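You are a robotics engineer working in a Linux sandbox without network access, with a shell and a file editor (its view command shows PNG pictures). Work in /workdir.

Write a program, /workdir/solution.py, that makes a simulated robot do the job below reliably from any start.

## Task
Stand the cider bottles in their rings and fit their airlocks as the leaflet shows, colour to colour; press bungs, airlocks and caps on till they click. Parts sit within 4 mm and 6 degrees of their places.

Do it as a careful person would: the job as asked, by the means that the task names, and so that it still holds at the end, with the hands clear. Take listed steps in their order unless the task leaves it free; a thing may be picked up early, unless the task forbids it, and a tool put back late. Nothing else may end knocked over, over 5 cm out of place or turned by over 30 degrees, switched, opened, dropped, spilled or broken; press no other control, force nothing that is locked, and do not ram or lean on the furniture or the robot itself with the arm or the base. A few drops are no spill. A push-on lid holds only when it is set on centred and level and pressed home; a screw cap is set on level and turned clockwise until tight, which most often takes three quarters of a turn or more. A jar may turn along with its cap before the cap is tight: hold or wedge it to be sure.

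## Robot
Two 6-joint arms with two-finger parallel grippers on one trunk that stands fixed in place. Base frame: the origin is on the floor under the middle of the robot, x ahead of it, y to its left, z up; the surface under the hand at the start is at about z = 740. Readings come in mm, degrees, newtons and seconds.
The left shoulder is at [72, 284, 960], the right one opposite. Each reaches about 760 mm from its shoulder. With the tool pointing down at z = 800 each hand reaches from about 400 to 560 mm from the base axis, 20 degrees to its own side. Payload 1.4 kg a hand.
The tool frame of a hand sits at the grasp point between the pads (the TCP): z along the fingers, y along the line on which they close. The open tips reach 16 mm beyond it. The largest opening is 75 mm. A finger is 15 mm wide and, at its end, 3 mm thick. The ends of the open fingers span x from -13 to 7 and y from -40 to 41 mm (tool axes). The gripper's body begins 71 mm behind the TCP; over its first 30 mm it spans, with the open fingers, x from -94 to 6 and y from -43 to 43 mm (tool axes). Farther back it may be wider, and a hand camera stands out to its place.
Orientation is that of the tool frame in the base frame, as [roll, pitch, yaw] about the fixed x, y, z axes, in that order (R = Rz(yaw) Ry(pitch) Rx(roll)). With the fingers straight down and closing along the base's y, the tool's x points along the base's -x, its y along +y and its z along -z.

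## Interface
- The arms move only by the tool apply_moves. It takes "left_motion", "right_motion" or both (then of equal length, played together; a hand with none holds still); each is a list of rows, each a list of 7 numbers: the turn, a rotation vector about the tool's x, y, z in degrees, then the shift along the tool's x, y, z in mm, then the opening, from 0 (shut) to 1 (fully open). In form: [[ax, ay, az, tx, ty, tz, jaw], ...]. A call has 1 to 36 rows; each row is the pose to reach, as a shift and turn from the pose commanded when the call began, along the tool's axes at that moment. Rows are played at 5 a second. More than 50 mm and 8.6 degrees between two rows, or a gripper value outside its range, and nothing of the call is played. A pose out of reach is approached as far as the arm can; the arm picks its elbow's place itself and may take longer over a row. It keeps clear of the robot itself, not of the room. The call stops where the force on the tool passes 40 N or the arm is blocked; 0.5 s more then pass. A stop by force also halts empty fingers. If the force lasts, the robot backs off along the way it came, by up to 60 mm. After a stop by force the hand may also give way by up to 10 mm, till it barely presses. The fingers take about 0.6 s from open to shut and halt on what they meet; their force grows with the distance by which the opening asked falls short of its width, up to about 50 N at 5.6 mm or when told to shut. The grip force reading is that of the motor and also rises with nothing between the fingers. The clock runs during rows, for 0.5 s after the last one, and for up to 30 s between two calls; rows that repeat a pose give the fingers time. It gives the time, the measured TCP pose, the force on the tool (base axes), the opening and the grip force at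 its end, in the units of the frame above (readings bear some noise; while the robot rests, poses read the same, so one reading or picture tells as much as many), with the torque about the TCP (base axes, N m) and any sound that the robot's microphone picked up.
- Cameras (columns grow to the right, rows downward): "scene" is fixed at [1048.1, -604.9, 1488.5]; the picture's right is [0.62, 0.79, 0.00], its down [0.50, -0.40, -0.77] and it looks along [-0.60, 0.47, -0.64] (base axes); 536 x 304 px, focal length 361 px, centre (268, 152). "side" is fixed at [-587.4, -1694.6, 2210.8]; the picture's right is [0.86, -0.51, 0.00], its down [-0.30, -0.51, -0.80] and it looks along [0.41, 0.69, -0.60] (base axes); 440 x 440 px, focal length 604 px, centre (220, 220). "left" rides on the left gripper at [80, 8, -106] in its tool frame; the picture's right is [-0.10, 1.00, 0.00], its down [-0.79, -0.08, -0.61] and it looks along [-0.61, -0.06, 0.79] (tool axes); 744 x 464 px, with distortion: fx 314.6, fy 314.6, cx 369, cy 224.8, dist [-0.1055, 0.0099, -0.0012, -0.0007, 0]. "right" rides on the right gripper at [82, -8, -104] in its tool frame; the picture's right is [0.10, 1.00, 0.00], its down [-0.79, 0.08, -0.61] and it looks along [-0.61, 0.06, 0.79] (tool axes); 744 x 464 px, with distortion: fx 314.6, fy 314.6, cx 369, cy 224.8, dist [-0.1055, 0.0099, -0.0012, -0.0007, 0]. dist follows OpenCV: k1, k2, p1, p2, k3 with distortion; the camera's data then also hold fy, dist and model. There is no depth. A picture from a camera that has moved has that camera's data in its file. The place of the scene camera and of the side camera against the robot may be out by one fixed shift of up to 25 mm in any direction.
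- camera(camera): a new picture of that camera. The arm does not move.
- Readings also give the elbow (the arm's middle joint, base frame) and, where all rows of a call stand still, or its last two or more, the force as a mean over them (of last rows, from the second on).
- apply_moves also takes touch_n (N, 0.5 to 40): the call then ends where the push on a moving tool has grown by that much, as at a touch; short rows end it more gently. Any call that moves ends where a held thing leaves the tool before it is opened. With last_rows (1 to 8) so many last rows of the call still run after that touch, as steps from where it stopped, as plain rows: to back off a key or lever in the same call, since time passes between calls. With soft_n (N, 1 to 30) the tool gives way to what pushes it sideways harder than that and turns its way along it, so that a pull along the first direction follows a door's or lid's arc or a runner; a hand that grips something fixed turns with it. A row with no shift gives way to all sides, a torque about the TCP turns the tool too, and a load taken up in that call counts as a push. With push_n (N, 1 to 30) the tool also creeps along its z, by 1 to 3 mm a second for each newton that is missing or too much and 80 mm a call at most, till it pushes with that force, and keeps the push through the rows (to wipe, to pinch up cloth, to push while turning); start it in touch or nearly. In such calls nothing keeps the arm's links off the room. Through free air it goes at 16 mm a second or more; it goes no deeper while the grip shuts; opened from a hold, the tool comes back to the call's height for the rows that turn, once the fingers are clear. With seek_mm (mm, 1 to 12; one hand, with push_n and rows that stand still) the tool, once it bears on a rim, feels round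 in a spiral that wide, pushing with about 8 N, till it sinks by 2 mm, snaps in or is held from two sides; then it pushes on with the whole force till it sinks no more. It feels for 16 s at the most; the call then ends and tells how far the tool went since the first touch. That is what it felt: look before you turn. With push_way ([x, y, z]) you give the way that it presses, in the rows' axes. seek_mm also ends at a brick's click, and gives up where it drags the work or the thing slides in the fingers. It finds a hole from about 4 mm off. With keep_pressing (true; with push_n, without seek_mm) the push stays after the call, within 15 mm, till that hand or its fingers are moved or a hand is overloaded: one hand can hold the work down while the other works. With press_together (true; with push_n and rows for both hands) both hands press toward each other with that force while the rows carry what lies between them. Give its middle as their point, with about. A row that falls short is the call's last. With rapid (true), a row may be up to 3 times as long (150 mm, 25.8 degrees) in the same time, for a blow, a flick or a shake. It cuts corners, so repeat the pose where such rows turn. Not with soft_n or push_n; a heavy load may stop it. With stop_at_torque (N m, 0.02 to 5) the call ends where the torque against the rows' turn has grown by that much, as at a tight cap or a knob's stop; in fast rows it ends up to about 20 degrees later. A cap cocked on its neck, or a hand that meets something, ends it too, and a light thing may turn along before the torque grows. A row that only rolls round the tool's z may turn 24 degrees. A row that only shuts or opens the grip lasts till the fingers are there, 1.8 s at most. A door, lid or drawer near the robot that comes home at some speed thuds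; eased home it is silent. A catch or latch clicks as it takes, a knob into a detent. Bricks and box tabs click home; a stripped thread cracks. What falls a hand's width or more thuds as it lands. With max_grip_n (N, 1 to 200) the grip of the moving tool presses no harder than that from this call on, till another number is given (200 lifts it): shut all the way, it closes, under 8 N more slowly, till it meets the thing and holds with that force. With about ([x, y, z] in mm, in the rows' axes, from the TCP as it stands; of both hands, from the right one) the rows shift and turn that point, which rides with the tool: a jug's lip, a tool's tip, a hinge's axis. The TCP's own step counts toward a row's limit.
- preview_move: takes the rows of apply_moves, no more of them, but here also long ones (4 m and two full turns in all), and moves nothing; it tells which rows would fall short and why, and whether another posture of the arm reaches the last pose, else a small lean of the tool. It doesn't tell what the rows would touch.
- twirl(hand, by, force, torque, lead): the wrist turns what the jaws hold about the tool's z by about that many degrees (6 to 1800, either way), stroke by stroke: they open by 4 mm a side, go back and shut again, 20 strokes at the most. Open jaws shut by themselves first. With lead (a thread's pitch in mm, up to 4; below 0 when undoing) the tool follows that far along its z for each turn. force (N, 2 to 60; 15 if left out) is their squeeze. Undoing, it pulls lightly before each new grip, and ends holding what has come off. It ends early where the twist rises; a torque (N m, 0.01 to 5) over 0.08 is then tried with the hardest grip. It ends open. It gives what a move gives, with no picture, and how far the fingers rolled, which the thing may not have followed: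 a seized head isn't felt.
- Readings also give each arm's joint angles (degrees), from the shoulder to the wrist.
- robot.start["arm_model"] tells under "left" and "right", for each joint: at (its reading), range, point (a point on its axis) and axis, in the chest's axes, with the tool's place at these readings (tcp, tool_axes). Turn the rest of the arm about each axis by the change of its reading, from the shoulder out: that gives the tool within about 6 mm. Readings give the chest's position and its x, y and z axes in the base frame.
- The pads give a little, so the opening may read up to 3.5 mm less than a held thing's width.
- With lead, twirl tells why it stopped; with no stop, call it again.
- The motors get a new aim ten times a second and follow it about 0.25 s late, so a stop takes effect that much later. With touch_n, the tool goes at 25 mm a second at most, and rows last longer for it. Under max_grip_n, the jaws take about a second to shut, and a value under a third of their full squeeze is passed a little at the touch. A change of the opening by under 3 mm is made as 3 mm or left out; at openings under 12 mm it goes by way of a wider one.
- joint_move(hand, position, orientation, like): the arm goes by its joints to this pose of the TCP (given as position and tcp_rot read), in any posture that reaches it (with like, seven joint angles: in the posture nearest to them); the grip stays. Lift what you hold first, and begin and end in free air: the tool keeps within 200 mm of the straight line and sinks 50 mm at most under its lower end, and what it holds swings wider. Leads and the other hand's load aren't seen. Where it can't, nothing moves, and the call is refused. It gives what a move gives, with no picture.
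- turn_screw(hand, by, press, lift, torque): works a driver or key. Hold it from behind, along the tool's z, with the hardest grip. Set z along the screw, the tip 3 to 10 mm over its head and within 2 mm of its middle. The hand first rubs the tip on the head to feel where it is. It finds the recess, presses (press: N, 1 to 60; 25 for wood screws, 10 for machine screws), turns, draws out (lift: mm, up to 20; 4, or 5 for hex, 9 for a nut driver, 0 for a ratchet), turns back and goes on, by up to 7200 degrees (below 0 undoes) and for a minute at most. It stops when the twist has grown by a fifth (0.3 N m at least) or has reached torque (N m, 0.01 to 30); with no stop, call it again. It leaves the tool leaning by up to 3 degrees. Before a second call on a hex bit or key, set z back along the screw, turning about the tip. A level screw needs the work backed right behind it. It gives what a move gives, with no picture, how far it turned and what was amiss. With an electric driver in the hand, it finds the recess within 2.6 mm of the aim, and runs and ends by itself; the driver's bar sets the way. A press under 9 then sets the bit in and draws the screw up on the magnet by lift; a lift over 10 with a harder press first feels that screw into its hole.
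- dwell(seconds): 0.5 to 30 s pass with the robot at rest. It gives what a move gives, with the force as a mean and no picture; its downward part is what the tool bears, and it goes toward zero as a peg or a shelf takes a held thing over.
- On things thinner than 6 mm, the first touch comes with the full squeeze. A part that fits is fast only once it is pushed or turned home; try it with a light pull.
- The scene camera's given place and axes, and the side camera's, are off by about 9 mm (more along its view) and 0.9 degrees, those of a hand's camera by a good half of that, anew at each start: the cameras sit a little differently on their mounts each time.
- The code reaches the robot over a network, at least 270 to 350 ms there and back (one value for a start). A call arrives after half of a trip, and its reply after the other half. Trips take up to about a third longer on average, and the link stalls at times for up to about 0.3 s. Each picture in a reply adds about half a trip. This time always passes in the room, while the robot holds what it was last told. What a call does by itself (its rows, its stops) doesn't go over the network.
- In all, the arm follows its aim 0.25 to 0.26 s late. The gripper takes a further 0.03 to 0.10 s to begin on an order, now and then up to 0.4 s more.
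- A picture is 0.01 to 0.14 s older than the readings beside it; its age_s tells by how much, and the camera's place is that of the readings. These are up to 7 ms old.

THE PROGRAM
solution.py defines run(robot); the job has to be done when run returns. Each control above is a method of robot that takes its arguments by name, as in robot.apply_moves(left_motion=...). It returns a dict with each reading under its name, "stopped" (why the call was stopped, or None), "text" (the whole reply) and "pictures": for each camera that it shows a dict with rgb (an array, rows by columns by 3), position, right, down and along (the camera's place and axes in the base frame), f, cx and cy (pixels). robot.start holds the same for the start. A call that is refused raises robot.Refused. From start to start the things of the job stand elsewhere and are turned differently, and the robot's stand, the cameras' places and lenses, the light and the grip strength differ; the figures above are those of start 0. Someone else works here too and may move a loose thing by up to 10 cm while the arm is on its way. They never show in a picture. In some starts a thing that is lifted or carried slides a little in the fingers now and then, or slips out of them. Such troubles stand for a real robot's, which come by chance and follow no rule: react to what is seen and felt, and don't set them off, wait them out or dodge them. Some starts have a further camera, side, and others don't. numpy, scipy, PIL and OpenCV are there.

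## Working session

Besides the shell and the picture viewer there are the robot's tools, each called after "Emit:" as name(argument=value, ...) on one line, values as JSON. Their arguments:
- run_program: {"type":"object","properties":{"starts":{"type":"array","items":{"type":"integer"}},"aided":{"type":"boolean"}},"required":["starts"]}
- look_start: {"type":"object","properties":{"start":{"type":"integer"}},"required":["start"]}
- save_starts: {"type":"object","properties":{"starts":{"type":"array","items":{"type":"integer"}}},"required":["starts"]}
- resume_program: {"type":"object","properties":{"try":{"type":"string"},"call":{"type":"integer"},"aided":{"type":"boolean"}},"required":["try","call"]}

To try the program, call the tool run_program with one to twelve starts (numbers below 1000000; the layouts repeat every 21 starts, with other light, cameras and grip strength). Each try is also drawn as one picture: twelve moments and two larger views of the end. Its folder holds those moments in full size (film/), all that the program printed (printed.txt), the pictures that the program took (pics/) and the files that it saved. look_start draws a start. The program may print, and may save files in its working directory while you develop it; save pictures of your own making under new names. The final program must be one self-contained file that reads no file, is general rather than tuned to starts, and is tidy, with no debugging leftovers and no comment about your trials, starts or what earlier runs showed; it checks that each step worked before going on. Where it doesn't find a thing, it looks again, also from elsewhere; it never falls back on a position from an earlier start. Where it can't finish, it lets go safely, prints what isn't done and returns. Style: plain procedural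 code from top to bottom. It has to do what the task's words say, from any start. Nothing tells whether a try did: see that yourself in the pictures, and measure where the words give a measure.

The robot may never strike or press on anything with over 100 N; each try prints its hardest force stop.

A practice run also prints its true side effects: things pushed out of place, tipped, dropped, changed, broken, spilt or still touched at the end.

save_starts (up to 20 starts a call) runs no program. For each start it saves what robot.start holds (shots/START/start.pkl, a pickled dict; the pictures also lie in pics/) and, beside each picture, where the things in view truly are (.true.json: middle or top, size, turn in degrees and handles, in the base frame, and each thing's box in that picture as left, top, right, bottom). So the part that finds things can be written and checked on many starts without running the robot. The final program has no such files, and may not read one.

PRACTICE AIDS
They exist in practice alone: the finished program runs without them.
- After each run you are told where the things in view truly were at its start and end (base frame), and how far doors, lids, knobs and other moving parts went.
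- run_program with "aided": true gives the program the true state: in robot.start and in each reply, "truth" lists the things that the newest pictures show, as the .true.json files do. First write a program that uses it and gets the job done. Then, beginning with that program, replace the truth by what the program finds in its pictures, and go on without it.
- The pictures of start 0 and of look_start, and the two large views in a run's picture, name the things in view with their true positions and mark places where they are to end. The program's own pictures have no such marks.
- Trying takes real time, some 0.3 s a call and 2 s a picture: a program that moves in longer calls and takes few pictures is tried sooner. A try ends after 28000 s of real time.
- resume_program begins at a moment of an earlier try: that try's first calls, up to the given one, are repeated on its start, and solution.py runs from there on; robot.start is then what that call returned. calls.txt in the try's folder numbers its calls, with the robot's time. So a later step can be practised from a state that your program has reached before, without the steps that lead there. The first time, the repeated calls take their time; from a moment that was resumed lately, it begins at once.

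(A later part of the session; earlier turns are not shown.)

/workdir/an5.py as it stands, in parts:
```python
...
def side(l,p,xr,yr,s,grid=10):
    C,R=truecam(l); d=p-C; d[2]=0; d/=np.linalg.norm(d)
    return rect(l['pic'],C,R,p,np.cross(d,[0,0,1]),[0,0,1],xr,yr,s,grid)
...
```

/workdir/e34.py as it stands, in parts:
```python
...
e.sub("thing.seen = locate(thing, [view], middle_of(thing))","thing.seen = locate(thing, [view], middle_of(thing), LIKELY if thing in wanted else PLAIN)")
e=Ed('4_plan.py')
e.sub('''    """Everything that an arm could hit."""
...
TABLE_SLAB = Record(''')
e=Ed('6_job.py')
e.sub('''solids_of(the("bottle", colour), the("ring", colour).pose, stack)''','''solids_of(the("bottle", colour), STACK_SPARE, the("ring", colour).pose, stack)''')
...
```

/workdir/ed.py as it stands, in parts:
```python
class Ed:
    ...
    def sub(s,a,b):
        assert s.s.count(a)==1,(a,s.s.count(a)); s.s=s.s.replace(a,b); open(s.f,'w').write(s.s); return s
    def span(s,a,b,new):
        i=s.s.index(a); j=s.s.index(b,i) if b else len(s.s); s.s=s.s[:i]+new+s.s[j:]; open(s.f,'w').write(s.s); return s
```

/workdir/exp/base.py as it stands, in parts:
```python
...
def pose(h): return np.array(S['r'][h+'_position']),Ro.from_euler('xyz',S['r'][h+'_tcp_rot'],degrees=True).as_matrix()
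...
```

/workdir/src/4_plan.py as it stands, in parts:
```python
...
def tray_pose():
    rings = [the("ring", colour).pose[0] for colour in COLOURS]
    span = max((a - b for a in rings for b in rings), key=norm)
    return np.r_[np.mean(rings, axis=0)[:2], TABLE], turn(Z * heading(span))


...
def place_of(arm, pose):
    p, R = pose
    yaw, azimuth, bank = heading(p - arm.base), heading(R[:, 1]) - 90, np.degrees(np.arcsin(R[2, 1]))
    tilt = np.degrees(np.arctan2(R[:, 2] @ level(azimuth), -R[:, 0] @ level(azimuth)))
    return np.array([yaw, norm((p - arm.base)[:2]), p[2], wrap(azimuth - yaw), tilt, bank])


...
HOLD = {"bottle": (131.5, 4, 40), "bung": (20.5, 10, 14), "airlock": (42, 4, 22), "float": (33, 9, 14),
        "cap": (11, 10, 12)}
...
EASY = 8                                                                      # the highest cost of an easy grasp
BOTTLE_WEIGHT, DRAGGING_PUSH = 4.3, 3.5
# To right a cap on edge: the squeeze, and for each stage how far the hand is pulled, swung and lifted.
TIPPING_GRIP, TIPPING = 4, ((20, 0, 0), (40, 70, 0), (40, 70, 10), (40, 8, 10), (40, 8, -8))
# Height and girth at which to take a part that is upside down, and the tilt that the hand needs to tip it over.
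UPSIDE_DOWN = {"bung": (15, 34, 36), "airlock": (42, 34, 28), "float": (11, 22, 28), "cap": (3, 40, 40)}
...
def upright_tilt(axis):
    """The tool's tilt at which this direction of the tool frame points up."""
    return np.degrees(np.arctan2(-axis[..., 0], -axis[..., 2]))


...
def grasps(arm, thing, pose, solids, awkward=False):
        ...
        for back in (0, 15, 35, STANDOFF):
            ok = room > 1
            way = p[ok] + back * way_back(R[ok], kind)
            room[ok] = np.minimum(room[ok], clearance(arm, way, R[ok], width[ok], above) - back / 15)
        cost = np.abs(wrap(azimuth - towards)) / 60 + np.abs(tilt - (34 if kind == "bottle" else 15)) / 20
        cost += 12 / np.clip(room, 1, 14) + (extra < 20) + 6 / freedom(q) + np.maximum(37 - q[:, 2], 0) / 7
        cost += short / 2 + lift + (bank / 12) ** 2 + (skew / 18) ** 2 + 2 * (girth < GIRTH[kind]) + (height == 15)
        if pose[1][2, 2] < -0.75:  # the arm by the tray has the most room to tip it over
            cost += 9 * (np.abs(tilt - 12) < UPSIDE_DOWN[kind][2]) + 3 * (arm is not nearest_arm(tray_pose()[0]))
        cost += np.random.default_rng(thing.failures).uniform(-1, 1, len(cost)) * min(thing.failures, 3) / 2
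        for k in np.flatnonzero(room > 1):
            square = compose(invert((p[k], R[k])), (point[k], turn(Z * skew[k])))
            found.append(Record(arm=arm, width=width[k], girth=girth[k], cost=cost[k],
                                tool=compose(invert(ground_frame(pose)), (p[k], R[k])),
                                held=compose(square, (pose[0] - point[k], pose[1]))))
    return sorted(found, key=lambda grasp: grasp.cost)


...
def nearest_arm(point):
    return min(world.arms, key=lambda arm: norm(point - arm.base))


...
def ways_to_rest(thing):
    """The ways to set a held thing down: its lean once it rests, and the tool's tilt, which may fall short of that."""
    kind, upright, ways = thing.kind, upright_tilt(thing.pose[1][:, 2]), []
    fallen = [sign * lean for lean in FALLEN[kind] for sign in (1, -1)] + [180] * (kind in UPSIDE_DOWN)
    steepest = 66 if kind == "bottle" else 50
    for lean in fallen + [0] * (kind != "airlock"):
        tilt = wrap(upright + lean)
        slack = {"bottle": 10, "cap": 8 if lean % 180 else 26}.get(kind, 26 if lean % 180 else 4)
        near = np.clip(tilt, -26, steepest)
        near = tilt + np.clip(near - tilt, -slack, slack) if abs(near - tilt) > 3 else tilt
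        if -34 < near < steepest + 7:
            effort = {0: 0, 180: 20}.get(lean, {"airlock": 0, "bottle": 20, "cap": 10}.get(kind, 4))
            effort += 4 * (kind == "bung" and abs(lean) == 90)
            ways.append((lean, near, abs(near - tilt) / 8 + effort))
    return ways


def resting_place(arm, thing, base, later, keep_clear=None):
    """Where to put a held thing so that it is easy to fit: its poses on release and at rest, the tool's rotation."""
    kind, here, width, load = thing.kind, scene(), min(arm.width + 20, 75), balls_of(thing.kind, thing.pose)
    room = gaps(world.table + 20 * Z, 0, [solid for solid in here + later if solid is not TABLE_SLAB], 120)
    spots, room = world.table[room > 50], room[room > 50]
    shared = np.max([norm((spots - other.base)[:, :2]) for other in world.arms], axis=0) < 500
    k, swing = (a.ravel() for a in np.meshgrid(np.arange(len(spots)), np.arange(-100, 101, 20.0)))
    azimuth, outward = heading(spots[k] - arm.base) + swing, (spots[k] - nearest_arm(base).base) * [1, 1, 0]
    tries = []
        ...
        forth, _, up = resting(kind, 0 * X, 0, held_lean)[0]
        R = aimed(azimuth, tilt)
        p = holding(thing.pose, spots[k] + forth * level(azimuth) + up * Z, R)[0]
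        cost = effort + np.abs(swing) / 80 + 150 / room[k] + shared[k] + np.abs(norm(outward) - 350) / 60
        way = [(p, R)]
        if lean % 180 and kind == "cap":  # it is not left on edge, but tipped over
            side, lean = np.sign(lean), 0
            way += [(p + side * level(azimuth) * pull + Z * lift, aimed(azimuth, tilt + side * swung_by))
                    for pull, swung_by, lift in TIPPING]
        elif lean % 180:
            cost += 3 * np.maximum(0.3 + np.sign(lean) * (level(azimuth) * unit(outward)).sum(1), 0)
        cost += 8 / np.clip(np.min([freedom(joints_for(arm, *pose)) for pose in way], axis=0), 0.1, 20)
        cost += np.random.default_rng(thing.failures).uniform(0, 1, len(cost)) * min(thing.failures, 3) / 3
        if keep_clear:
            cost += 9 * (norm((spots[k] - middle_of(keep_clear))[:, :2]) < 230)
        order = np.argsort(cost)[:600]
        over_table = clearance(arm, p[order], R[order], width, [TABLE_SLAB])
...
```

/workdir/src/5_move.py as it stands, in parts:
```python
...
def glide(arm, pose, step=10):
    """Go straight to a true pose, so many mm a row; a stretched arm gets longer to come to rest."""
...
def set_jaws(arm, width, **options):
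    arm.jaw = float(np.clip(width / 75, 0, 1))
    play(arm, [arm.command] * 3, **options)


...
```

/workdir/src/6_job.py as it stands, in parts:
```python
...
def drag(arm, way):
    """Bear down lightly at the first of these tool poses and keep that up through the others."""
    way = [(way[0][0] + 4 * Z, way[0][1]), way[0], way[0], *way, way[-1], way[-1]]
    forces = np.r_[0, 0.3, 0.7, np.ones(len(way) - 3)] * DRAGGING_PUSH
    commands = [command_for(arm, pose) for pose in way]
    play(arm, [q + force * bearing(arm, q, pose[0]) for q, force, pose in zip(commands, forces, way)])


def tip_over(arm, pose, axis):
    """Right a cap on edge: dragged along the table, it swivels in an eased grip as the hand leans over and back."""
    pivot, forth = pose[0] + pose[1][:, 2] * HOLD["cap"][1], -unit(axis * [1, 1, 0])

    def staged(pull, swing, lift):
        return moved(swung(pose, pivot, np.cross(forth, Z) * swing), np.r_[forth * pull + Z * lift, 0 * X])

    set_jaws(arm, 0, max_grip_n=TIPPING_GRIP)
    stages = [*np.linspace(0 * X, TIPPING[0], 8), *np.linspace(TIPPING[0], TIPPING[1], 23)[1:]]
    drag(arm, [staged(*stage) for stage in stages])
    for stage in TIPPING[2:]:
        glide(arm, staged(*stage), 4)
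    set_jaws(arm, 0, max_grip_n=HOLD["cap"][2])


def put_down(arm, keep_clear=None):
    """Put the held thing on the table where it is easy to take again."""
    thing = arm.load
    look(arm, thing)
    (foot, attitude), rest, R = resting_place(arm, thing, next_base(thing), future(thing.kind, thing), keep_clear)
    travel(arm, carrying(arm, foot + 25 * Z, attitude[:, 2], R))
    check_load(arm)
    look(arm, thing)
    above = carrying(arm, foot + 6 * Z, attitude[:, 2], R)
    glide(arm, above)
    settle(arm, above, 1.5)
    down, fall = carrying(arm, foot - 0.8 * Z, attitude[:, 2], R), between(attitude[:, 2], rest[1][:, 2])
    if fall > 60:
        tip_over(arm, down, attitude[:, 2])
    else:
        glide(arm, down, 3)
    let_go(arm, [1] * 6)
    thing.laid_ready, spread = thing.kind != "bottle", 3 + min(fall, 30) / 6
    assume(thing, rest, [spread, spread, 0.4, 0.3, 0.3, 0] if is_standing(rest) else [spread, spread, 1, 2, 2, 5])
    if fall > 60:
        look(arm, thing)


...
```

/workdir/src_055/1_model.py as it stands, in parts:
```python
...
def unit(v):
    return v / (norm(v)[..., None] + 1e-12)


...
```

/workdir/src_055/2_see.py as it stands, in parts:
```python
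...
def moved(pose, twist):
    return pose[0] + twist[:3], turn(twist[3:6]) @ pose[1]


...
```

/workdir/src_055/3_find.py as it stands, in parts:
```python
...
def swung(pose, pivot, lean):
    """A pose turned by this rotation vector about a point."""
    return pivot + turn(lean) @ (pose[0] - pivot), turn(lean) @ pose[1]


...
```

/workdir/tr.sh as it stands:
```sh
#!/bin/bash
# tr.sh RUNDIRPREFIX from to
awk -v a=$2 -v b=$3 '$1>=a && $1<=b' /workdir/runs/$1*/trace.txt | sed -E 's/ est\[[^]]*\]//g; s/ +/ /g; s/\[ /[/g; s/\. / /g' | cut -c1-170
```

Emit:
run_program(starts=[165022,810206,363642,389179,129341,326213], aided=true)

```text
start 165022: the program ran to its end; ended at 560 s after 220 calls; force stops 0; side effects: none; picture: runs/065_start165022/film.png
truly, at the start (base frame, mm): red trial bottle middle [329.0, 678.0, 812.0], turned 75.0 degrees; airlock float middle [726.0, 338.0, 762.0], turned -26.0 degrees; green trial bottle middle [-4.0, 742.0, 812.0], turned 27.0 degrees; airlock float middle [488.0, 293.0, 762.0], turned 170.0 degrees; blue trial bottle middle [74.0, 649.0, 812.0], turned -171.0 degrees; airlock float middle [388.0, 488.0, 762.0], turned -143.0 degrees; red bung middle [565.0, 44.0, 753.0], turned 175.0 degrees; red airlock middle [415.0, 274.0, 757.0], turned -98.0 degrees; red airlock cap middle [762.0, 189.0, 747.0], turned 41.0 degrees; green bung middle [542.0, 524.0, 753.0], turned 126.0 degrees; green airlock middle [520.0, 426.0, 757.0], turned 73.0 degrees; green airlock cap middle [508.0, 204.0, 747.0], turned 159.0 degrees; blue bung middle [418.0, 106.0, 753.0], turned -105.0 degrees; blue airlock middle [488.0, 600.0, 758.0], turned 126.0 degrees; blue airlock cap middle [484.0, 545.0, 747.0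], turned 132.0 degrees
truly, at the end (base frame, mm): red trial bottle middle [329.0, 678.0, 812.0], turned 75.0 degrees; airlock float middle [726.0, 338.0, 762.0], turned -26.0 degrees; green trial bottle middle [-4.0, 742.0, 812.0], turned 27.0 degrees; airlock float middle [488.0, 293.0, 762.0], turned 170.0 degrees; blue trial bottle middle [74.0, 649.0, 812.0], turned -171.0 degrees; airlock float middle [388.0, 488.0, 762.0], turned -143.0 degrees; red bung middle [565.0, 44.0, 753.0], turned 175.0 degrees; red airlock middle [415.0, 274.0, 757.0], turned -98.0 degrees; red airlock cap middle [394.0, 190.0, 747.0], turned 49.0 degrees; green bung middle [542.0, 524.0, 753.0], turned 126.0 degrees; green airlock middle [520.0, 426.0, 757.0], turned 73.0 degrees; green airlock cap middle [-118.0, 616.0, 747.0], turned -63.0 degrees; blue bung middle [418.0, 106.0, 753.0], turned -105.0 degrees; blue airlock middle [515.0, 597.0, 757.0], turned 25.0 degrees; blue airlock cap middle [193.0, 666.0, 747.0], turned 131.0 degrees
FLIP 0 -1.0 0 1.0 1] t0 err[-1.6  0.1  0.1] t0
FLIP 0 -1.0 0 1.0 2] t0 err[-0.8 -0.2  0.2] t0
FLIP 0 1.0 0 1.0 4] t0 err[-0.7 -0.8 -0.6] t0
Not fitted: red bottle, green bottle, blue bottle, red bung, green bung, blue bung, red cap, green cap, blue c
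calls 220 pics 76 t 559 cpu 80

start 810206: the program ran to its end; ended at 539 s after 216 calls; force stops 0; side effects: none; picture: runs/065_start810206/film.png
truly, at the start (base frame, mm): red trial bottle middle [421.0, 658.0, 812.0], turned 15.0 degrees; airlock float middle [536.0, 342.0, 762.0], turned -152.0 degrees; green trial bottle middle [555.0, 433.0, 812.0], turned -175.0 degrees; airlock float middle [721.0, -133.0, 762.0], turned -161.0 degrees; blue trial bottle middle [439.0, 491.0, 812.0], turned 1.0 degrees; airlock float middle [300.0, 118.0, 762.0], turned 156.0 degrees; red bung middle [735.0, -84.0, 753.0], turned -80.0 degrees; red airlock middle [620.0, -95.0, 757.0], turned 9.0 degrees; red airlock cap middle [559.0, -305.0, 747.0], turned -27.0 degrees; green bung middle [500.0, -180.0, 753.0], turned 57.0 degrees; green airlock middle [531.0, 110.0, 757.0], turned -131.0 degrees; green airlock cap middle [413.0, -134.0, 747.0], turned 85.0 degrees; blue bung middle [324.0, -59.0, 753.0], turned -131.0 degrees; blue airlock middle [639.0, 232.0, 757.0], turned 22.0 degrees; blue airlock cap middle [271.0, -152.0, 747.0], turned 92.0 degrees; airlock rack middle [560.0, -50.0, 755.0], turned -90.0 degrees
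truly, at the end (base frame, mm): red trial bottle middle [421.0, 658.0, 812.0], turned 15.0 degrees; airlock float middle [536.0, 342.0, 762.0], turned -152.0 degrees; green trial bottle middle [555.0, 433.0, 812.0], turned -175.0 degrees; airlock float middle [721.0, -133.0, 762.0], turned -161.0 degrees; blue trial bottle middle [439.0, 491.0, 812.0], turned 1.0 degrees; airlock float middle [300.0, 118.0, 762.0], turned 156.0 degrees; red bung middle [735.0, -84.0, 753.0], turned -80.0 degrees; red airlock middle [620.0, -95.0, 757.0], turned 9.0 degrees; red airlock cap middle [281.0, 607.0, 747.0], turned 39.0 degrees; green bung middle [500.0, -180.0, 753.0], turned 57.0 degrees; green airlock middle [531.0, 110.0, 757.0], turned -131.0 degrees; green airlock cap middle [290.0, 540.0, 747.0], turned -151.0 degrees; blue bung middle [324.0, -59.0, 753.0], turned -131.0 degrees; blue airlock middle [639.0, 232.0, 757.0], turned 22.0 degrees; blue airlock cap middle [302.0, 441.0, 747.0], turned -94.0 degrees
FLIP 0 -1.0 0 1.0 9] t0 err[ 1.3 -2.2 -0.1] t0
FLIP 0 -1.0 0 1.0  ] t0 err[ 0.3 -2.   0. ] t0
FLIP 0 -1.0 0 1.0 3] t0 err[-0.  -1.6  0.3] t0
Not fitted: red bottle, green bottle, blue bottle, red bung, green bung, blue bung, red cap, green cap, blue c
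calls 216 pics 72 t 539 cpu 68

start 363642: the program ran to its end; ended at 564 s after 217 calls; force stops 0; side effects: none; picture: runs/065_start363642/film.png
truly, at the start (base frame, mm): red trial bottle middle [300.0, 390.0, 812.0], turned -46.0 degrees; airlock float middle [599.0, 64.0, 762.0], turned -158.0 degrees; green trial bottle middle [401.0, 257.0, 812.0], turned 152.0 degrees; airlock float middle [691.0, -13.0, 762.0], turned 84.0 degrees; blue trial bottle middle [698.0, 323.0, 812.0], turned 107.0 degrees; airlock float middle [610.0, -109.0, 762.0], turned 139.0 degrees; red bung middle [452.0, -256.0, 753.0], turned -89.0 degrees; red airlock middle [652.0, -178.0, 757.0], turned -95.0 degrees; red airlock cap middle [518.0, -227.0, 747.0], turned -147.0 degrees; green bung middle [556.0, -467.0, 753.0], turned -137.0 degrees; green airlock middle [502.0, -369.0, 757.0], turned 85.0 degrees; green airlock cap middle [460.0, -497.0, 747.0], turned 53.0 degrees; blue bung middle [442.0, -347.0, 753.0], turned -4.0 degrees; blue airlock middle [689.0, -285.0, 757.0], turned -83.0 degrees; blue airlock cap middle [299.0, -242.0, 747.0], turned 108.0 degrees; airlock rack middle [598.0, -297.0, 755.0], turned -90.0 degrees
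truly, at the end (base frame, mm): red trial bottle middle [300.0, 390.0, 812.0], turned -46.0 degrees; airlock float middle [599.0, 64.0, 762.0], turned -158.0 degrees; green trial bottle middle [401.0, 257.0, 812.0], turned 152.0 degrees; airlock float middle [691.0, -13.0, 762.0], turned 84.0 degrees; blue trial bottle middle [698.0, 323.0, 812.0], turned 107.0 degrees; airlock float middle [610.0, -109.0, 762.0], turned 139.0 degrees; red bung middle [452.0, -256.0, 753.0], turned -89.0 degrees; red airlock middle [652.0, -178.0, 757.0], turned -95.0 degrees; red airlock cap middle [338.0, 69.0, 747.0], turned -93.0 degrees; green bung middle [556.0, -467.0, 753.0], turned -137.0 degrees; green airlock middle [502.0, -369.0, 757.0], turned 85.0 degrees; green airlock cap middle [392.0, -475.0, 747.0], turned 64.0 degrees; blue bung middle [442.0, -347.0, 753.0], turned -4.0 degrees; blue airlock middle [689.0, -285.0, 757.0], turned -83.0 degrees; blue airlock cap middle [338.0, -147.0, 747.0], turned -151.0 degrees
FLIP 0 -1.0 0 1.0 3] t0 err[ 1.  -0.9  0.3] t0
FLIP 0 -1.0 0 1.0 4] t0 err[-0.4 -1.1  0.4] t0
FLIP 0 -1.0 0 -1.0 180 err[-0.  -1.5 -0.1] t180
Not fitted: red bottle, green bottle, blue bottle, red bung, green bung, blue bung, red cap, green cap, blue c
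calls 217 pics 73 t 564 cpu 81

start 389179: the program ran to its end; ended at 562 s after 224 calls; force stops 0; side effects: none; picture: runs/065_start389179/film.png
truly, at the start (base frame, mm): red trial bottle middle [254.0, 376.0, 812.0], turned 31.0 degrees; airlock float middle [604.0, -92.0, 762.0], turned -86.0 degrees; green trial bottle middle [430.0, 594.0, 812.0], turned -20.0 degrees; airlock float middle [556.0, 168.0, 762.0], turned 19.0 degrees; blue trial bottle middle [586.0, 613.0, 812.0], turned -75.0 degrees; airlock float middle [474.0, 174.0, 762.0], turned 59.0 degrees; red bung middle [401.0, -42.0, 753.0], turned 84.0 degrees; red airlock middle [432.0, 13.0, 757.0], turned -82.0 degrees; red airlock cap middle [628.0, -162.0, 747.0], turned 27.0 degrees; green bung middle [543.0, -220.0, 753.0], turned 33.0 degrees; green airlock middle [612.0, -4.0, 757.0], turned -33.0 degrees; green airlock cap middle [341.0, 30.0, 747.0], turned -33.0 degrees; blue bung middle [688.0, -75.0, 753.0], turned 176.0 degrees; blue airlock middle [642.0, 153.0, 757.0], turned 104.0 degrees; blue airlock cap middle [580.0, 283.0, 747.0], turned 23.0 degrees; airlock rack middle [547.0, 46.0, 755.0], turned -86.0 degrees
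truly, at the end (base frame, mm): red trial bottle middle [254.0, 376.0, 812.0], turned 31.0 degrees; airlock float middle [604.0, -92.0, 762.0], turned -86.0 degrees; green trial bottle middle [430.0, 594.0, 812.0], turned -20.0 degrees; airlock float middle [556.0, 168.0, 762.0], turned 19.0 degrees; blue trial bottle middle [586.0, 613.0, 812.0], turned -75.0 degrees; airlock float middle [474.0, 174.0, 762.0], turned 59.0 degrees; red bung middle [401.0, -42.0, 753.0], turned 84.0 degrees; red airlock middle [432.0, 13.0, 757.0], turned -82.0 degrees; red airlock cap middle [234.0, 630.0, 747.0], turned -20.0 degrees; green bung middle [543.0, -220.0, 753.0], turned 33.0 degrees; green airlock middle [612.0, -4.0, 757.0], turned -33.0 degrees; green airlock cap middle [291.0, 568.0, 747.0], turned 32.0 degrees; blue bung middle [688.0, -75.0, 753.0], turned 176.0 degrees; blue airlock middle [642.0, 153.0, 757.0], turned 104.0 degrees; blue airlock cap middle [325.0, 66.0, 747.0], turned 75.0 degrees
FLIP 0 -1.0 0 1.0 1] t0 err[-2.4  0.8  0.1] t0
FLIP 0 -1.0 0 1.0 9] t0 err[-1.4 -0.7 -0.1] t0
FLIP 0 -1.0 0 1.0 5] t0 err[-0.9 -0.2  0.5] t0
Not fitted: red bottle, green bottle, blue bottle, red bung, green bung, blue bung, red cap, green cap, blue c
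calls 224 pics 73 t 562 cpu 72

start 129341: the program ran to its end; ended at 592 s after 239 calls; force stops 0; side effects: none; picture: runs/065_start129341/film.png
truly, at the start (base frame, mm): red trial bottle middle [652.0, 566.0, 812.0], turned 3.0 degrees; airlock float middle [710.0, 194.0, 762.0], turned 17.0 degrees; green trial bottle middle [315.0, 297.0, 812.0], turned -94.0 degrees; airlock float middle [415.0, 122.0, 762.0], turned -8.0 degrees; blue trial bottle middle [375.0, 572.0, 812.0], turned -60.0 degrees; airlock float middle [585.0, 269.0, 762.0], turned -3.0 degrees; red bung middle [609.0, -137.0, 753.0], turned -59.0 degrees; red airlock middle [635.0, 155.0, 757.0], turned -158.0 degrees; red airlock cap middle [327.0, 11.0, 747.0], turned 59.0 degrees; green bung middle [443.0, -168.0, 753.0], turned -64.0 degrees; green airlock middle [638.0, -220.0, 757.0], turned -63.0 degrees; green airlock cap middle [320.0, 140.0, 747.0], turned -121.0 degrees; blue bung middle [489.0, -104.0, 753.0], turned 65.0 degrees; blue airlock middle [409.0, 203.0, 757.0], turned -126.0 degrees; blue airlock cap middle [645.0, 331.0, 747.0], turned 136.0 degrees
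truly, at the end (base frame, mm): red trial bottle middle [652.0, 566.0, 812.0], turned 3.0 degrees; airlock float middle [710.0, 194.0, 762.0], turned 17.0 degrees; green trial bottle middle [315.0, 297.0, 812.0], turned -94.0 degrees; airlock float middle [415.0, 122.0, 762.0], turned -8.0 degrees; blue trial bottle middle [375.0, 572.0, 812.0], turned -60.0 degrees; airlock float middle [585.0, 269.0, 762.0], turned -3.0 degrees; red bung middle [609.0, -137.0, 753.0], turned -59.0 degrees; red airlock middle [635.0, 155.0, 757.0], turned -158.0 degrees; red airlock cap middle [360.0, 453.0, 747.0], turned 97.0 degrees; green bung middle [443.0, -168.0, 753.0], turned -64.0 degrees; green airlock middle [638.0, -220.0, 757.0], turned -63.0 degrees; green airlock cap middle [296.0, 90.0, 747.0], turned -109.0 degrees; blue bung middle [489.0, -104.0, 753.0], turned 65.0 degrees; blue airlock middle [409.0, 203.0, 757.0], turned -126.0 degrees; blue airlock cap middle [360.0, 2.0, 747.0], turned 35.0 degrees
FLIP 0 -1.0 0 1.0 6] t0 err[ 2.6 -1.  -0.4] t0
FLIP 0 -1.0 0 1.0 5] t0 err[ 0.6 -1.5  0.5] t0
FLIP 0 -1.0 0 1.0 3] t0 err[-0.7 -1.6  0.3] t0
Not fitted: red bottle, green bottle, blue bottle, red bung, green bung, blue bung, red cap, green cap, blue c
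calls 239 pics 79 t 592 cpu 72

start 326213: the program ran to its end; ended at 635 s after 248 calls; force stops 0; side effects: none; picture: runs/065_start326213/film.png
truly, at the start (base frame, mm): red trial bottle middle [477.0, 330.0, 812.0], turned 156.0 degrees; airlock float middle [706.0, -69.0, 762.0], turned 98.0 degrees; green trial bottle middle [364.0, 179.0, 812.0], turned 60.0 degrees; airlock float middle [637.0, 36.0, 762.0], turned -93.0 degrees; blue trial bottle middle [616.0, 133.0, 812.0], turned -61.0 degrees; airlock float middle [279.0, -333.0, 762.0], turned 175.0 degrees; red bung middle [635.0, -102.0, 753.0], turned 169.0 degrees; red airlock middle [568.0, -406.0, 757.0], turned 13.0 degrees; red airlock cap middle [309.0, -57.0, 747.0], turned -40.0 degrees; green bung middle [681.0, -489.0, 753.0], turned -74.0 degrees; green airlock middle [447.0, -449.0, 757.0], turned 19.0 degrees; green airlock cap middle [367.0, -346.0, 747.0], turned -127.0 degrees; blue bung middle [490.0, -554.0, 753.0], turned 2.0 degrees; blue airlock middle [374.0, -353.0, 771.0], turned 130.0 degrees; blue airlock cap middle [350.0, 70.0, 747.0], turned 81.0 degrees; airlock rack middle [613.0, -329.0, 755.0], turned -86.0 degrees
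truly, at the end (base frame, mm): 
FLIP 0 -1.0 0 1.0 5] t0 err[ 1.2 -0.6  0.5] t0
green cap: it slipped from the fingers
green cap: no free place to put it down
FLIP 0 -1.0 2 -0.4  t88 err[ 1.7 -2.4  0. ] t91
blue cap: it slipped from the fingers
FLIP 0 -1.0 1 1.0 
Not fitted: red bottle, green bottle, blue bottle, red bung, green bung, blue bung, red cap, green cap, blue c
calls 248 pics 86 t 635 cpu 92
```

```bash
cd /workdir; cp final_055.py solution.py; for r in runs/065_*; do echo $r; grep "TIP\|FLIP" $r/trace.txt | sed -E 's/ est\[[^]]*\]//g; s/ +/ /g' | cut -c1-120; done
```

```text
runs/065_start129341
 70 180.9 TIP dragged f [0.0, -0.5, 2.8] w 39.0 tilt [-0. 39.] z 23.7 t110
 75 191.2 TIP lowered f [0.0, -0.3, 0.4] w 38.8 tilt [ -0. -22.] z 21.2 t170
100 253.5 TIP dragged f [-1.7, -0.6, 3.7] w 37.9 tilt [-0. 37.] z 24.8 ] t90
105 263.7 TIP lowered f [-0.6, -0.5, 0.4] w 37.7 tilt [ -0. -23.] z 22.2 ] t29
114 281.8 PRINT FLIP 0 -1.0 0 1.0 6] t0 err[ 2.6 -1. -0.4] t0
133 333.8 TIP dragged f [-0.9, -0.3, 4.2] w 39.5 tilt [-22. -15.] z 24.9 ] t90
138 344.2 TIP lowered f [-0.1, 0.2, -0.5] w 39.4 tilt [-23. 45.] z 18.7 t150
162 401.5 TIP dragged f [-0.7, -1.5, 6.8] w 39.0 tilt [-22. -15.] z 28.4 ] t90
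167 411.7 TIP lowered f [-0.6, 0.5, 0.4] w 38.8 tilt [-24. 44.] z 21.3 ] t31
174 424.5 PRINT FLIP 0 -1.0 0 1.0 5] t0 err[ 0.6 -1.5 0.5] t0
194 471.7 TIP dragged f [-1.9, -1.2, 4.7] w 39.0 tilt [75. 39.] z 27.6 ] t93
199 481.7 TIP lowered f [-2.0, 0.8, 0.8] w 38.8 tilt [ 74. -22.] z 23.9 t154
225 557.8 TIP dragged f [0.3, -0.1, 3.1] w 37.9 tilt [75. 38.] z 26.7 ] t93
230 567.8 TIP lowered f [-0.3, -0.2, -0.2] w 37.7 tilt [ 73. -22.] z 21.1 ] t32
237 583.2 PRINT FLIP 0 -1.0 0 1.0 3] t0 err[-0.7 -1.6 0.3] t0
runs/065_start165022
 85 234.4 TIP dragged f [0.4, 0.8, 1.2] w 37.6 tilt [36. 36.] z 26.5 t163
 90 244.7 TIP lowered f [-0.7, -1.4, 4.1] w 37.6 tilt [ 35. -24.] z 26.8 t141
117 310.2 TIP dragged f [-0.8, 0.2, 0.9] w 38.8 tilt [36. 37.] z 23.3 ] t91
122 320.5 TIP lowered f [-1.5, -0.1, 0.7] w 38.4 tilt [ 36. -23.] z 21.5 ] t32
129 334.6 PRINT FLIP 0 -1.0 0 1.0 1] t0 err[-1.6 0.1 0.1] t0
146 385.6 TIP dragged f [-0.1, -0.4, 3.1] w 39.1 tilt [36. 38.] z 24.0 t123
151 395.9 TIP lowered f [0.9, 0.4, 0.4] w 39.1 tilt [ 35. -23.] z 21.9 t176
177 454.6 TIP dragged f [1.2, -0.4, 5.2] w 38.0 tilt [36. 38.] z 24.9 ] t90
182 464.7 TIP lowered f [0.9, -1.8, 1.2] w 37.6 tilt [ 36. -23.] z 21.3 ] t29
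190 480.6 PRINT FLIP 0 -1.0 0 1.0 2] t0 err[-0.8 -0.2 0.2] t0
218 551.0 PRINT FLIP 0 1.0 0 1.0 4] t0 err[-0.7 -0.8 -0.6] t0
runs/065_start326213
 67 179.0 TIP dragged f [0.0, -0.8, 3.3] w 39.0 tilt [-0. 40.] z 23.9 t117
 72 189.2 TIP lowered f [0.7, -0.2, 1.1] w 38.8 tilt [ -1. -21.] z 19.6 t177
 95 247.1 TIP dragged f [-2.2, -1.1, 5.2] w 37.9 tilt [-0. 40.] z 23.1 ] t90
100 257.4 TIP lowered f [-0.3, -0.3, -0.1] w 37.7 tilt [ -0. -20.] z 19.5 ] t30
107 271.1 PRINT FLIP 0 -1.0 0 1.0 5] t0 err[ 1.2 -0.6 0.5] t0
124 318.0 TIP dragged f [-0.8, 0.9, 0.5] w 39.3 tilt [-74. 40.] z 26.2 t119
129 327.9 TIP lowered f [-0.3, 0.4, 0.4] w 39.1 tilt [-73. -21.] z 20.7 t179
167 425.1 PRINT FLIP 0 -1.0 2 -0.4 t88 err[ 1.7 -2.4 0. ] t91
186 480.6 TIP dragged f [-0.7, 0.5, 0.7] w 38.9 tilt [-54. 40.] z 26.9 
191 490.8 TIP lowered f [0.0, 0.1, 0.8] w 38.8 tilt [-54. -21.] z 23.2 
234 603.8 TIP dragged f [0.3, 1.0, 5.4] w 37.9 tilt [-54. 38.] z 26.3 
239 614.1 TIP lowered f [1.3, -0.4, -0.9] w 37.8 tilt [-53. -22.] z 20.4 
246 628.3 PRINT FLIP 0 -1.0 1 1.0 
runs/065_start363642
 54 138.8 TIP dragged f [-0.5, 0.1, 1.7] w 39.0 tilt [-75. 39.] z 26.7 t100
 59 149.2 TIP lowered f [-0.4, -0.3, -0.5] w 38.6 tilt [-74. -21.] z 22.2 t160
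 85 227.2 TIP dragged f [-2.2, 1.4, 7.2] w 39.0 tilt [-76. 37.] z 26.9 ] t83
 90 237.4 TIP lowered f [-2.3, -1.4, 0.8] w 39.0 tilt [-75. -22.] z 20.4 ] t23
 99 266.6 PRINT FLIP 0 -1.0 0 1.0 3] t0 err[ 1. -0.9 0.3] t0
116 311.5 TIP dragged f [0.5, 0.0, 1.4] w 39.0 tilt [36. 39.] z 24.0 ] t88
121 321.9 TIP lowered f [-0.2, 0.1, -0.2] w 39.0 tilt [ 35. -21.] z 21.4 t148
146 381.7 TIP dragged f [-1.7, -1.6, 6.2] w 37.8 tilt [55. 37.] z 24.5 ] t89
151 391.9 TIP lowered f [0.2, -0.2, -0.6] w 37.8 tilt [ 54. -22.] z 19.5 ] t30
158 406.4 PRINT FLIP 0 -1.0 0 1.0 4] t0 err[-0.4 -1.1 0.4] t0
173 450.4 TIP dragged f [-1.6, 0.7, 4.1] w 39.0 tilt [ 43. -14.] z 27.5 ] t91
178 460.7 TIP lowered f [-1.3, -0.1, 0.9] w 39.0 tilt [46. 46.] z 19.6 t151
203 529.9 TIP dragged f [-1.3, -0.8, 0.3] w 39.4 tilt [ 44. -15.] z 27.4 t159
208 540.1 TIP lowered f [0.2, -0.1, 4.4] w 39.4 tilt [48. 48.] z 24.6 t121
215 553.9 PRINT FLIP 0 -1.0 0 -1.0 180 err[-0. -1.5 -0.1] t180
runs/065_start389179
 57 138.3 TIP dragged f [1.0, 0.3, 1.4] w 39.1 tilt [18. 38.] z 24.1 ] t98
 62 148.7 TIP lowered f [0.1, -1.1, 0.7] w 39.1 tilt [ 17. -22.] z 21.6 t158
 90 225.7 TIP dragged f [-0.2, -0.6, 0.0] w 38.0 tilt [55. 38.] z 25.3 ] t91
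 95 236.1 TIP lowered f [-0.1, 0.4, -0.7] w 37.6 tilt [ 54. -23.] z 20.1 ] t31
102 250.4 PRINT FLIP 0 -1.0 0 1.0 1] t0 err[-2.4 0.8 0.1] t0
121 305.5 TIP dragged f [0.6, 0.2, -0.1] w 39.1 tilt [54. 41.] z 26.0 ] t43
126 315.6 TIP lowered f [-1.0, -0.7, 2.4] w 39.1 tilt [ 53. -20.] z 23.3 t104
151 381.0 TIP dragged f [0.3, 1.4, 2.8] w 38.0 tilt [54. 39.] z 25.8 ] t91
156 390.9 TIP lowered f [0.6, 0.3, 0.8] w 37.6 tilt [ 53. -22.] z 20.4 ] t31
164 407.0 PRINT FLIP 0 -1.0 0 1.0 9] t0 err[-1.4 -0.7 -0.1] t0
181 457.2 TIP dragged f [-0.6, 0.5, 1.5] w 39.1 tilt [-74. 40.] z 25.3 ] t89
186 467.3 TIP lowered f [-1.2, 1.0, 0.0] w 39.1 tilt [-73. -21.] z 19.5 t150
210 529.4 TIP dragged f [-0.4, 0.9, 4.5] w 38.0 tilt [-74. 39.] z 25.7 ] t90
215 539.3 TIP lowered f [-0.2, 0.9, -0.2] w 37.6 tilt [-73. -22.] z 20.0 ] t29
222 554.4 PRINT FLIP 0 -1.0 0 1.0 5] t0 err[-0.9 -0.2 0.5] t0
runs/065_start810206
 53 132.7 TIP dragged f [-0.9, -0.3, 2.5] w 38.8 tilt [-75. 40.] z 25.6 ] t98
 58 142.6 TIP lowered f [-0.4, -0.2, -0.8] w 38.8 tilt [-73. -20.] z 22.1 t158
 85 226.6 TIP dragged f [1.5, -1.0, 4.3] w 38.1 tilt [55. 39.] z 25.4 ] t76
 90 236.3 TIP lowered f [1.0, 1.6, -0.9] w 37.8 tilt [ 53. -22.] z 20.0 ] t15
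 97 250.0 PRINT FLIP 0 -1.0 0 1.0 9] t0 err[ 1.3 -2.2 -0.1] t0
117 306.5 TIP dragged f [-1.9, -0.2, 2.3] w 38.8 tilt [54. 41.] z 25.6 ] t88
122 316.4 TIP lowered f [0.6, -0.1, 1.3] w 38.8 tilt [ 52. -19.] z 22.2 t149
144 369.5 TIP dragged f [-0.6, -0.6, 2.5] w 37.8 tilt [54. 38.] z 25.7 ] t90
149 379.3 TIP lowered f [0.0, -1.1, 0.8] w 37.8 tilt [ 52. -22.] z 20.8 ] t29
156 393.1 PRINT FLIP 0 -1.0 0 1.0 ] t0 err[ 0.3 -2. 0. ] t0
175 447.6 TIP dragged f [-2.0, -0.6, 1.4] w 39.4 tilt [53. 41.] z 24.2 t110
180 457.4 TIP lowered f [-0.7, 0.2, 0.3] w 39.1 tilt [ 52. -19.] z 19.6 t171
202 509.0 TIP dragged f [0.0, -0.7, 4.8] w 38.1 tilt [53. 39.] z 27.4 ] t90
207 518.6 TIP lowered f [0.0, 0.2, 0.4] w 37.8 tilt [ 52. -22.] z 21.3 ] t29
214 532.5 PRINT FLIP 0 -1.0 0 1.0 3] t0 err[-0. -1.6 0.3] t0
```

```bash
cd /workdir; ./tr.sh 065_start326213 130 186 | grep -v "locate flo"
```

```text
130 330.1 set_jaws w59.0 f0.0
132 331.7 look cap-g[0.98 n79 s1.3] t0 err[0.1 -1.7 0.1] t180
132 331.7 STRESS flipped t0 err[0.1 -1.7 0.1] t180
132 331.7 search cap-g 
136 342.8 open cap-g 0
136 342.8 locate cap-g None true[[276.0, -588.0, 747.0]]
138 351.4 open cap-g 0
138 351.4 open cap-g 0
138 351.4 locate cap-g 0.91 t180 err[-0.6 -2.8 0.1] t180
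138 351.4 STRESS found t180 err[-0.6 -2.8 0.1] t180
138 351.4 pick cap-g ('r', [-53.0, 355.0, 757.0, -20.0, 52.0, 0.0], np.float64(40.0))
140 356.5 look cap-g[0.81 n60 s1.1] t180 err[0.3 -1.9 0 ] t180
142 359.3 look cap-g[0.95 n74 s1.0] t179 err[0 -1.4 0.1] t180
143 361.5 settle miss[-0.5 0.6 0.4] trim[0 0 0 0 0 0.]
144 364.4 set_jaws w39.0 f13.4
145 366.6 put_down right 
146 366.6 look cap-g[0.96 n78 s0.6] t180 err[0.5 -2.2 0.1] t180
149 380.6 look cap-g[0.98 n80 s1.0] t99 err[0.5 -1 0.1] t98
150 382.9 settle miss[-0.4 -0.1 1.2] trim[0 0 0 0 0 0.]
151 384.4 set_jaws w39.2 f6.5
152 389.9 HEARD/STOP None stopped in row 24 (right hand): the held thing left the tool; the commanded pose is now the measured one
152 389.9 PRINT green cap: it slipped from the fingers
152 389.9 recover 
153 391.6 set_jaws w57.8 f0.0
154 393.2 search cap-g 
158 403.2 locate cap-g 0.96 t84 err[0.7 -1.6 1.1] t84
158 403.2 pick cap-g ('r', [-50.0, 362.0, 771.0, -76.0, 24.0, 0.0], np.float64(40.0))
160 412.2 look cap-g[1.00 n74 s0.6] t84 err[0.9 -1.6 1.1] t84
162 414.9 look cap-g[1.00 n86 s0.8] t84 err[0.1 -1.6 1.1] t84
163 417.3 settle miss[0.2 -0.5 0.9] trim[0 0 0 0 0 0.]
164 420.1 set_jaws w38.8 f15.9
165 422.3 put_down right 
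166 422.3 look cap-g[0.90 n81 s2.5] t88 err[-0.5 -3.4 0.3] t91
166 422.3 PRINT green cap: no free place to put it down
166 422.3 recover 
167 425.1 PRINT FLIP 0 -1.0 2 -0.4 t88 err[1.7 -2.4 0 ] t91
167 425.1 STRESS flip
167 425.1 pick cap-b ('r', [52.0, 463.0, 757.0, 0.0, 52.0, 0.0], np.float64(40.0))
171 438.2 find_slid None 
171 438.2 look cap-b[1.00 n75 s2.7]
173 441.1 find_slid None 
173 441.1 look cap-b[1.00 n52 s2.7]
174 443.7 settle miss[-0.8 -0.1 0.5] trim[0 0 0 0 0 0.]
175 446.8 set_jaws w38.8 f13.6
176 449.1 put_down right 
177 449.1 look cap-b[0.99 n80 s0.8]
182 468.8 look cap-b[0.99 n80 s1.4]
183 471.3 settle miss[-0.1 -0.5 0.5] trim[0 0 0 0 0 0.]
184 472.8 set_jaws w39.0 f6.3
186 480.6 TIP dragged f [-0.7, 0.5, 0.7] w 38.9 tilt [-54 40.] z 26.9 
```

```bash
cd /workdir; python - <<'E'
from ed import Ed
e=Ed('6_job.py')
e.span('def tip_over','def put_down','''def tip_over(arm, pose, axis):
    """Right a cap on edge: dragged along the table, it swivels in an eased grip as the hand leans over and back."""
    pivot, forth = pose[0] + pose[1][:, 2] * HOLD["cap"][1], -unit(axis * [1, 1, 0])
    stages = tipping(place_of(arm, pose)[4], np.sign(np.cross(pose[1][:, 1], Z) @ forth))
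    stages = [*np.linspace(0 * X, stages[0], 8), *np.linspace(stages[0], stages[1], 23)[1:], *stages[2:]]
    way = [moved(swung(pose, pivot, np.cross(forth, Z) * swing), np.r_[forth * pull + Z * lift, 0 * X])
           for pull, swing, lift in stages]
    set_jaws(arm, 0, max_grip_n=TIPPING_GRIP)
    drag(arm, way[:-3])
    for step in way[-3:]:
        glide(arm, step, 4)
    set_jaws(arm, 0, max_grip_n=HOLD["cap"][2])


''')
e=Ed('4_plan.py')
e.span('# To right a cap on edge','# Height and girth at which','')
e.sub('BOTTLE_WEIGHT, DRAGGING_PUSH = 4.3, 3.5','BOTTLE_WEIGHT, DRAGGING_PUSH, TIPPING_GRIP = 4.3, 3.5, 4')
e.sub('''for pull, swung_by, lift in TIPPING]''','''for pull, swung_by, lift in tipping(tilt, side)]''')
e.sub('''def resting_place(''','''def tipping(tilt, side):
    """How far the hand is pulled, swung and lifted in each stage of righting a cap that is open to this side."""
    over, back = side * (12 - tilt) + np.array([28, -34])
    return np.array([(20, 0, 0), (40, over, 0), (40, over, 10), (40, back, 10), (40, back, -8)])


def resting_place(''')
e.sub('''"cap": 8 if lean % 180 else 26}''','''"cap": 8 if lean % 180 else 34}''')
e.sub('''(arm is not nearest_arm(tray_pose()[0]))
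''','''(arm is not nearest_arm(tray_pose()[0]))
        elif kind == "cap":  # on edge, it is taken so that it can be laid down the right way up
            cost += 9 * (np.abs(upright_tilt(pose[1][:, 2] @ R) - 12) > 75)
''')
E
awk 'length>120' src/*.py; cat stress_drop.py; cat mock.py | head -60
```

```text
# ======== practice only: let one part of each kind fall in mid-carry
_rng = None; _due = {}; _count = {}; _flag = [False]
_follow0, _play0 = follow, play
def follow(arm, path):
    global _rng
    if _rng is None:
        _rng = np.random.default_rng(int(abs(arm.errors).sum() * 1e6)); _due.update({k: _rng.integers(1, 4) for k in STEPS})
        if _rng.random() < 0.3: _due["bottle"] = 0
    if arm.load:
        k = arm.load.kind; _count[k] = _count.get(k, 0) + 1
        _flag[0] = _count[k] == _due[k] and int(_rng.integers(1, len(path)))
    try: _follow0(arm, path)
    finally: _flag[0] = False
def play(arm, commands, **o):
    if _flag[0]:
        _flag[0] -= 1
        if not _flag[0]:
            n = int(_rng.integers(1, len(commands))); thing = arm.load
            _play0(arm, commands[:n]); arm.load = None; arm.jaw = min((arm.width + 14) / 75, 1)
            try:
                _play0(arm, (commands[n:] + commands[-1:] * 3)[:3]); _say("STRESS drop", _name(thing), tool_pose(arm)[0].round()); set_jaws(arm, 0)
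            finally: arm.load = thing; arm.jaw = 0.0
            halted(arm, "the held thing left the tool")
    _play0(arm, commands, **o)
_CAP[:] = [1500, 30]
from off import *
import traceback, top, os
from scipy.spatial.transform import Rotation as Ro
class Refused(Exception): pass
def mock_run(i,verbose=False):
    global look,survey,search,play
    survey_world(i%21); rb=world.robot
    import synth
    arms,things,cov,leaf=synth.synth(i) if i>20 else pickle.load(open(f'/workdir/maps/{i}.pkl','rb'))
    seed=int(os.environ.get('PERT',0))
    if seed:
        rng=np.random.default_rng([seed,i]); arms=pickle.load(open(f'/workdir/maps/{rng.integers(21)}.pkl','rb'))[0]
        for a in arms: a.errors[OFFSET]+=rng.normal(0,.5,6)*ERROR_SIGMA[OFFSET]*[0,0,0,1,1,1]
        for t in things:
            if t.pose: t.pose=(t.pose[0]+rng.normal(0,1,3)*[1.2,1.2,.3],turn(Z*rng.normal(0,1))@t.pose[1])
    stats=Record(calls=0,rows=0,pics=0,log=[],worst=99)
    def set_reply(arm,q):
        arm.reading=forward(arm,q)
    def m_play(arm,commands,**o):
        c=np.array(commands); over=max(norm(forward(arm,x)[0]-forward(arm,within_limits(x))[0]) for x in c)
        if over>4 and not stats.pressing: stats.log.append(f'LIMIT{over:.0f}')
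        q=within_limits(c[-1]); arm.command=q; arm.parked=False; stats.calls+=1; stats.rows+=len(c)
        set_reply(arm,q+arm.burden*bearing(arm,q,forward(arm,q)[0]))
        arm.width=arm.jaw*75 if arm.jaw else stats.girth
    stats.pressing=False; stats.girth=34
    def m_look(arm,*w):
        stats.pics+=1
        for t in w: t.seen=True
    def m_survey():
        for a,b in zip(world.arms,arms): a.errors=b.errors
        for arm in world.arms: park(arm)
        for a,b in zip(world.things,things): a.pose=b.pose
        for k,c,p,R in true_things(util.truth(i%21)):
            if k in('cap','bottle') and the(k,c).pose is None: the(k,c).pose=(p,R)
        world.leaflet=leaf; world.table=table_grid()
        if os.environ.get('FALL'):
            rng=np.random.default_rng([int(os.environ['FALL']),i])
            for kind in STEPS[1:]:
                t=[x for x in world.things if x.kind==kind and x.pose][rng.integers(3)]; lean=180 if kind=="cap" else rng.choice([180,180,*FALLEN[kind]])
                for _ in range(20):
                    pose=resting(kind,np.r_[middle_of(t)[:2],TABLE],rng.uniform(0,360),lean); B=balls_of(kind,pose)
                    if gaps(B[:,:3],B[:,3],scene(t)[1:]).min()>0: t.pose=pose; stats.log.append(f'({kind[:3]}-{t.colour[0]}{lean})'); break
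    def m_push(arm,lever): stats.calls+=8; stats.rows+=24; return True
    G=globals(); import off
    o_pick,o_put=ORIG['pick'],ORIG['put_down']
    def m_pick(t,g):
        stats.girth=g.girth; stats.log.append(f'{t.kind[:3]}-{t.colour[0]}:{g.arm.name[0]}{place_of(g.arm,compose(ground_frame(t.pose),g.tool))[4]:.0f}'); o_pick(t,g)
    def m_put(a,k=None):
        stats.log[-1]+='>'
        if len(stats.log)>3 and len(set(stats.log[-3:]))==1:
            pickle.dump((world.arms,world.things,world.cov,world.leaflet,world.table),open(f'/tmp/loop{i}.pkl','wb')); util.sheet([top.top_view()],f'view/loop{i}.png',1); raise KeyboardInterrupt
        o_put(a,k)
    def m_path(arm,a,b,w,S,load=None,upright=False,**k):
        r=ORIG["find_path"](arm,a,b,w,S,load,upright,**k)
        if r is None and load is not None:
            stats.log.append(f'NOPATH{a.round()}{b.round()}{clearance(arm,*poses_at(arm,np.array([a,b])),w,S,load).round()}'); pickle.dump((arm,a,b,w,S,load,upright),open(f'/tmp/path{i}.pkl','wb')); raise KeyboardInterrupt
        return r
    off.find_path=m_path
    def m_tow(t,a,pose,pull): stats.log.append(f'TOW{t.kind}{place_of(a,pose)[3:].round()}{pull.round()}'); ORIG['tow'](t,a,pose,pull)
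    off.tow=m_tow
```

```bash
cd /workdir; sed -n 60,200p mock.py; cat off.py | head -30; cat msum.py; tail -3 mock_a.out | cut -c1-400
```

```text
    off.tow=m_tow
    def m_forget(t): t.kept=t.pose; ORIG['forget'](t)
    def m_search(t): t.pose,t.lost=t.kept,False
    off.forget=m_forget; off.search=m_search
    def m_print(*a): stats.log.append('['+' '.join(map(str,a))+']')
    off.__dict__.update(play=m_play,shows_float=lambda *a:True,look=m_look,survey=m_survey,push_until_click=m_push,pick=m_pick,put_down=m_put,print=m_print)
    t0=time.time()
    try: off.run(rb)
    except KeyboardInterrupt: pass
    except Exception: traceback.print_exc()
    if 'All three' not in stats.log[-1]: pickle.dump({k:v for k,v in vars(world).items() if k!='robot'},open(f'/tmp/w_mock_{i}.pkl','wb'))
    print(f'L{i}',' '.join(stats.log[:70]).replace('[All three bottles are fitted.]','OK'),f'| {stats.calls}c {stats.rows}r {stats.pics}p {time.time()-t0:.0f}s',flush=True)
ORIG=dict(forget=forget,tow=tow,find_path=find_path,pick=pick,put_down=put_down)
for i in map(int,sys.argv[1:]): mock_run(i)
import sys, glob, time, pickle
import util
for f in sorted(glob.glob('/workdir/src/[0-9]_*.py')): exec(compile(open(f).read(),f,'exec'))
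np.set_printoptions(precision=2,suppress=True,linewidth=190)
def views_of(L):
    V=[]
    for l in L:
        take_readings(l['r']); V.append(make_view(world.arms[l['hand']=='right'],l['pic']))
    return V
def true_things(T):
    out=[]
    for t in T:
        w=t['name'].split(); kind=w[-1]; colour={'float':'white','rack':'yellow'}.get(kind,w[0]); c=np.array(t['centre'],float)
        if kind=='airlock': R=turn(Z*(t['yaw']+90))@turn(Y*-t['tilt']); p=c-41*R[:,2]
        else: R=turn(Z*t['yaw']); p=c.copy(); p[2]=t['foot_top_z'][0]
        out.append((kind,colour,p,R))
    return out
def draw(view,lines,scale=1):
    im=cv2.resize(view.rgb,None,fx=scale,fy=scale,interpolation=cv2.INTER_CUBIC)
    for px,col in lines:
        for u,v in px: cv2.circle(im,(int((u+.5)*scale),int((v+.5)*scale)),0 if scale<2 else 1,col,-1)
    return im
def anchor(i,kinds=('bung','cap','bottle','airlock','float')):
    T=true_things(util.truth(i)); used=[]
    for k,c,p,R in T:
        if k not in kinds: continue
        t=next((t for t in world.things if t.kind==k and t.colour==c and t.pose is None),None)
        if t is not None and not any(u==(k,c) and norm(p-q)<5 for u,q in used): assume(t,(p,R),[.3,.3,.3,.3,.3,.3]); used.append(((k,c),p))
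def overlay(view,scale=1,things=None):
    place_camera(view); mark_hidden(view); lines=[]
import sys,re,collections
ok=0;n=0
for f in sys.argv[1:]:
  for l in open(f):
    if not l.startswith('L'): print(l[:150].rstrip()); continue
    w=l.split(); n+=1; good=' OK' in l; ok+=good
    msg=collections.Counter(re.findall(r'\[([a-zA-Z][^\]]*)\]',l))
    if msg or not good: print(w[0],sum('>' in x for x in w),'relays',dict(msg),'OK' if good else 'FAIL '+('' if msg else l[-230:].strip()),w[-1])
print(ok,'of',n)
L8 air-r:l38> flo-w:l54> bot-r:l36 bot-b:l36 bot-g:l36 bun-g:l56 bun-b:r42 bun-r:r16> bun-r:l16 air-r:l-16 air-g:r50> air-g:l-24 air-b:r24b0s0h15> air-b:r16> air-b:l-16 flo-w:l28 flo-w:l28 flo-w:l42 cap-b:r46 cap-g:l28 cap-r:l28 OK | 436c 2757r 126p 43s
L9 bot-g:l36 bot-b:r36 bot-r:l32 bun-b:l54 bun-g:r40 bun-r:r16> bun-r:l16 air-g:r40> air-g:l-24 air-r:r16> air-r:l-16 air-b:r-24 flo-w:r56> flo-w:l28 flo-w:r50 flo-w:l40 cap-g:l28 cap-r:l52~7 cap-b:l36 OK | 415c 2663r 118p 32s
L10 bot-g:l36 bot-b:l36 bot-r:l36 bun-r:l46 bun-g:l32 bun-b:l24 LIMIT4 air-r:l52b0s15h72> air-r:l-24 air-g:l4> air-g:l-24 air-b:l16> air-b:l-20 flo-w:l24 flo-w:l20 flo-w:l20 cap-b:l36 cap-r:l24 cap-g:l20 OK | 391c 2347r 114p 31s
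```

```bash
cd /workdir; export OMP_NUM_THREADS=1; (timeout 570 python mock.py 0 1 2 3 4 5 6 7 8 9 10 > mock_a.out 2>&1 &) ; timeout 570 python mock.py 11 12 13 14 15 16 17 18 19 20 > mock_b.out 2>&1; sleep 20; python msum.py mock_a.out mock_b.out
```

```text
19 of 19
```

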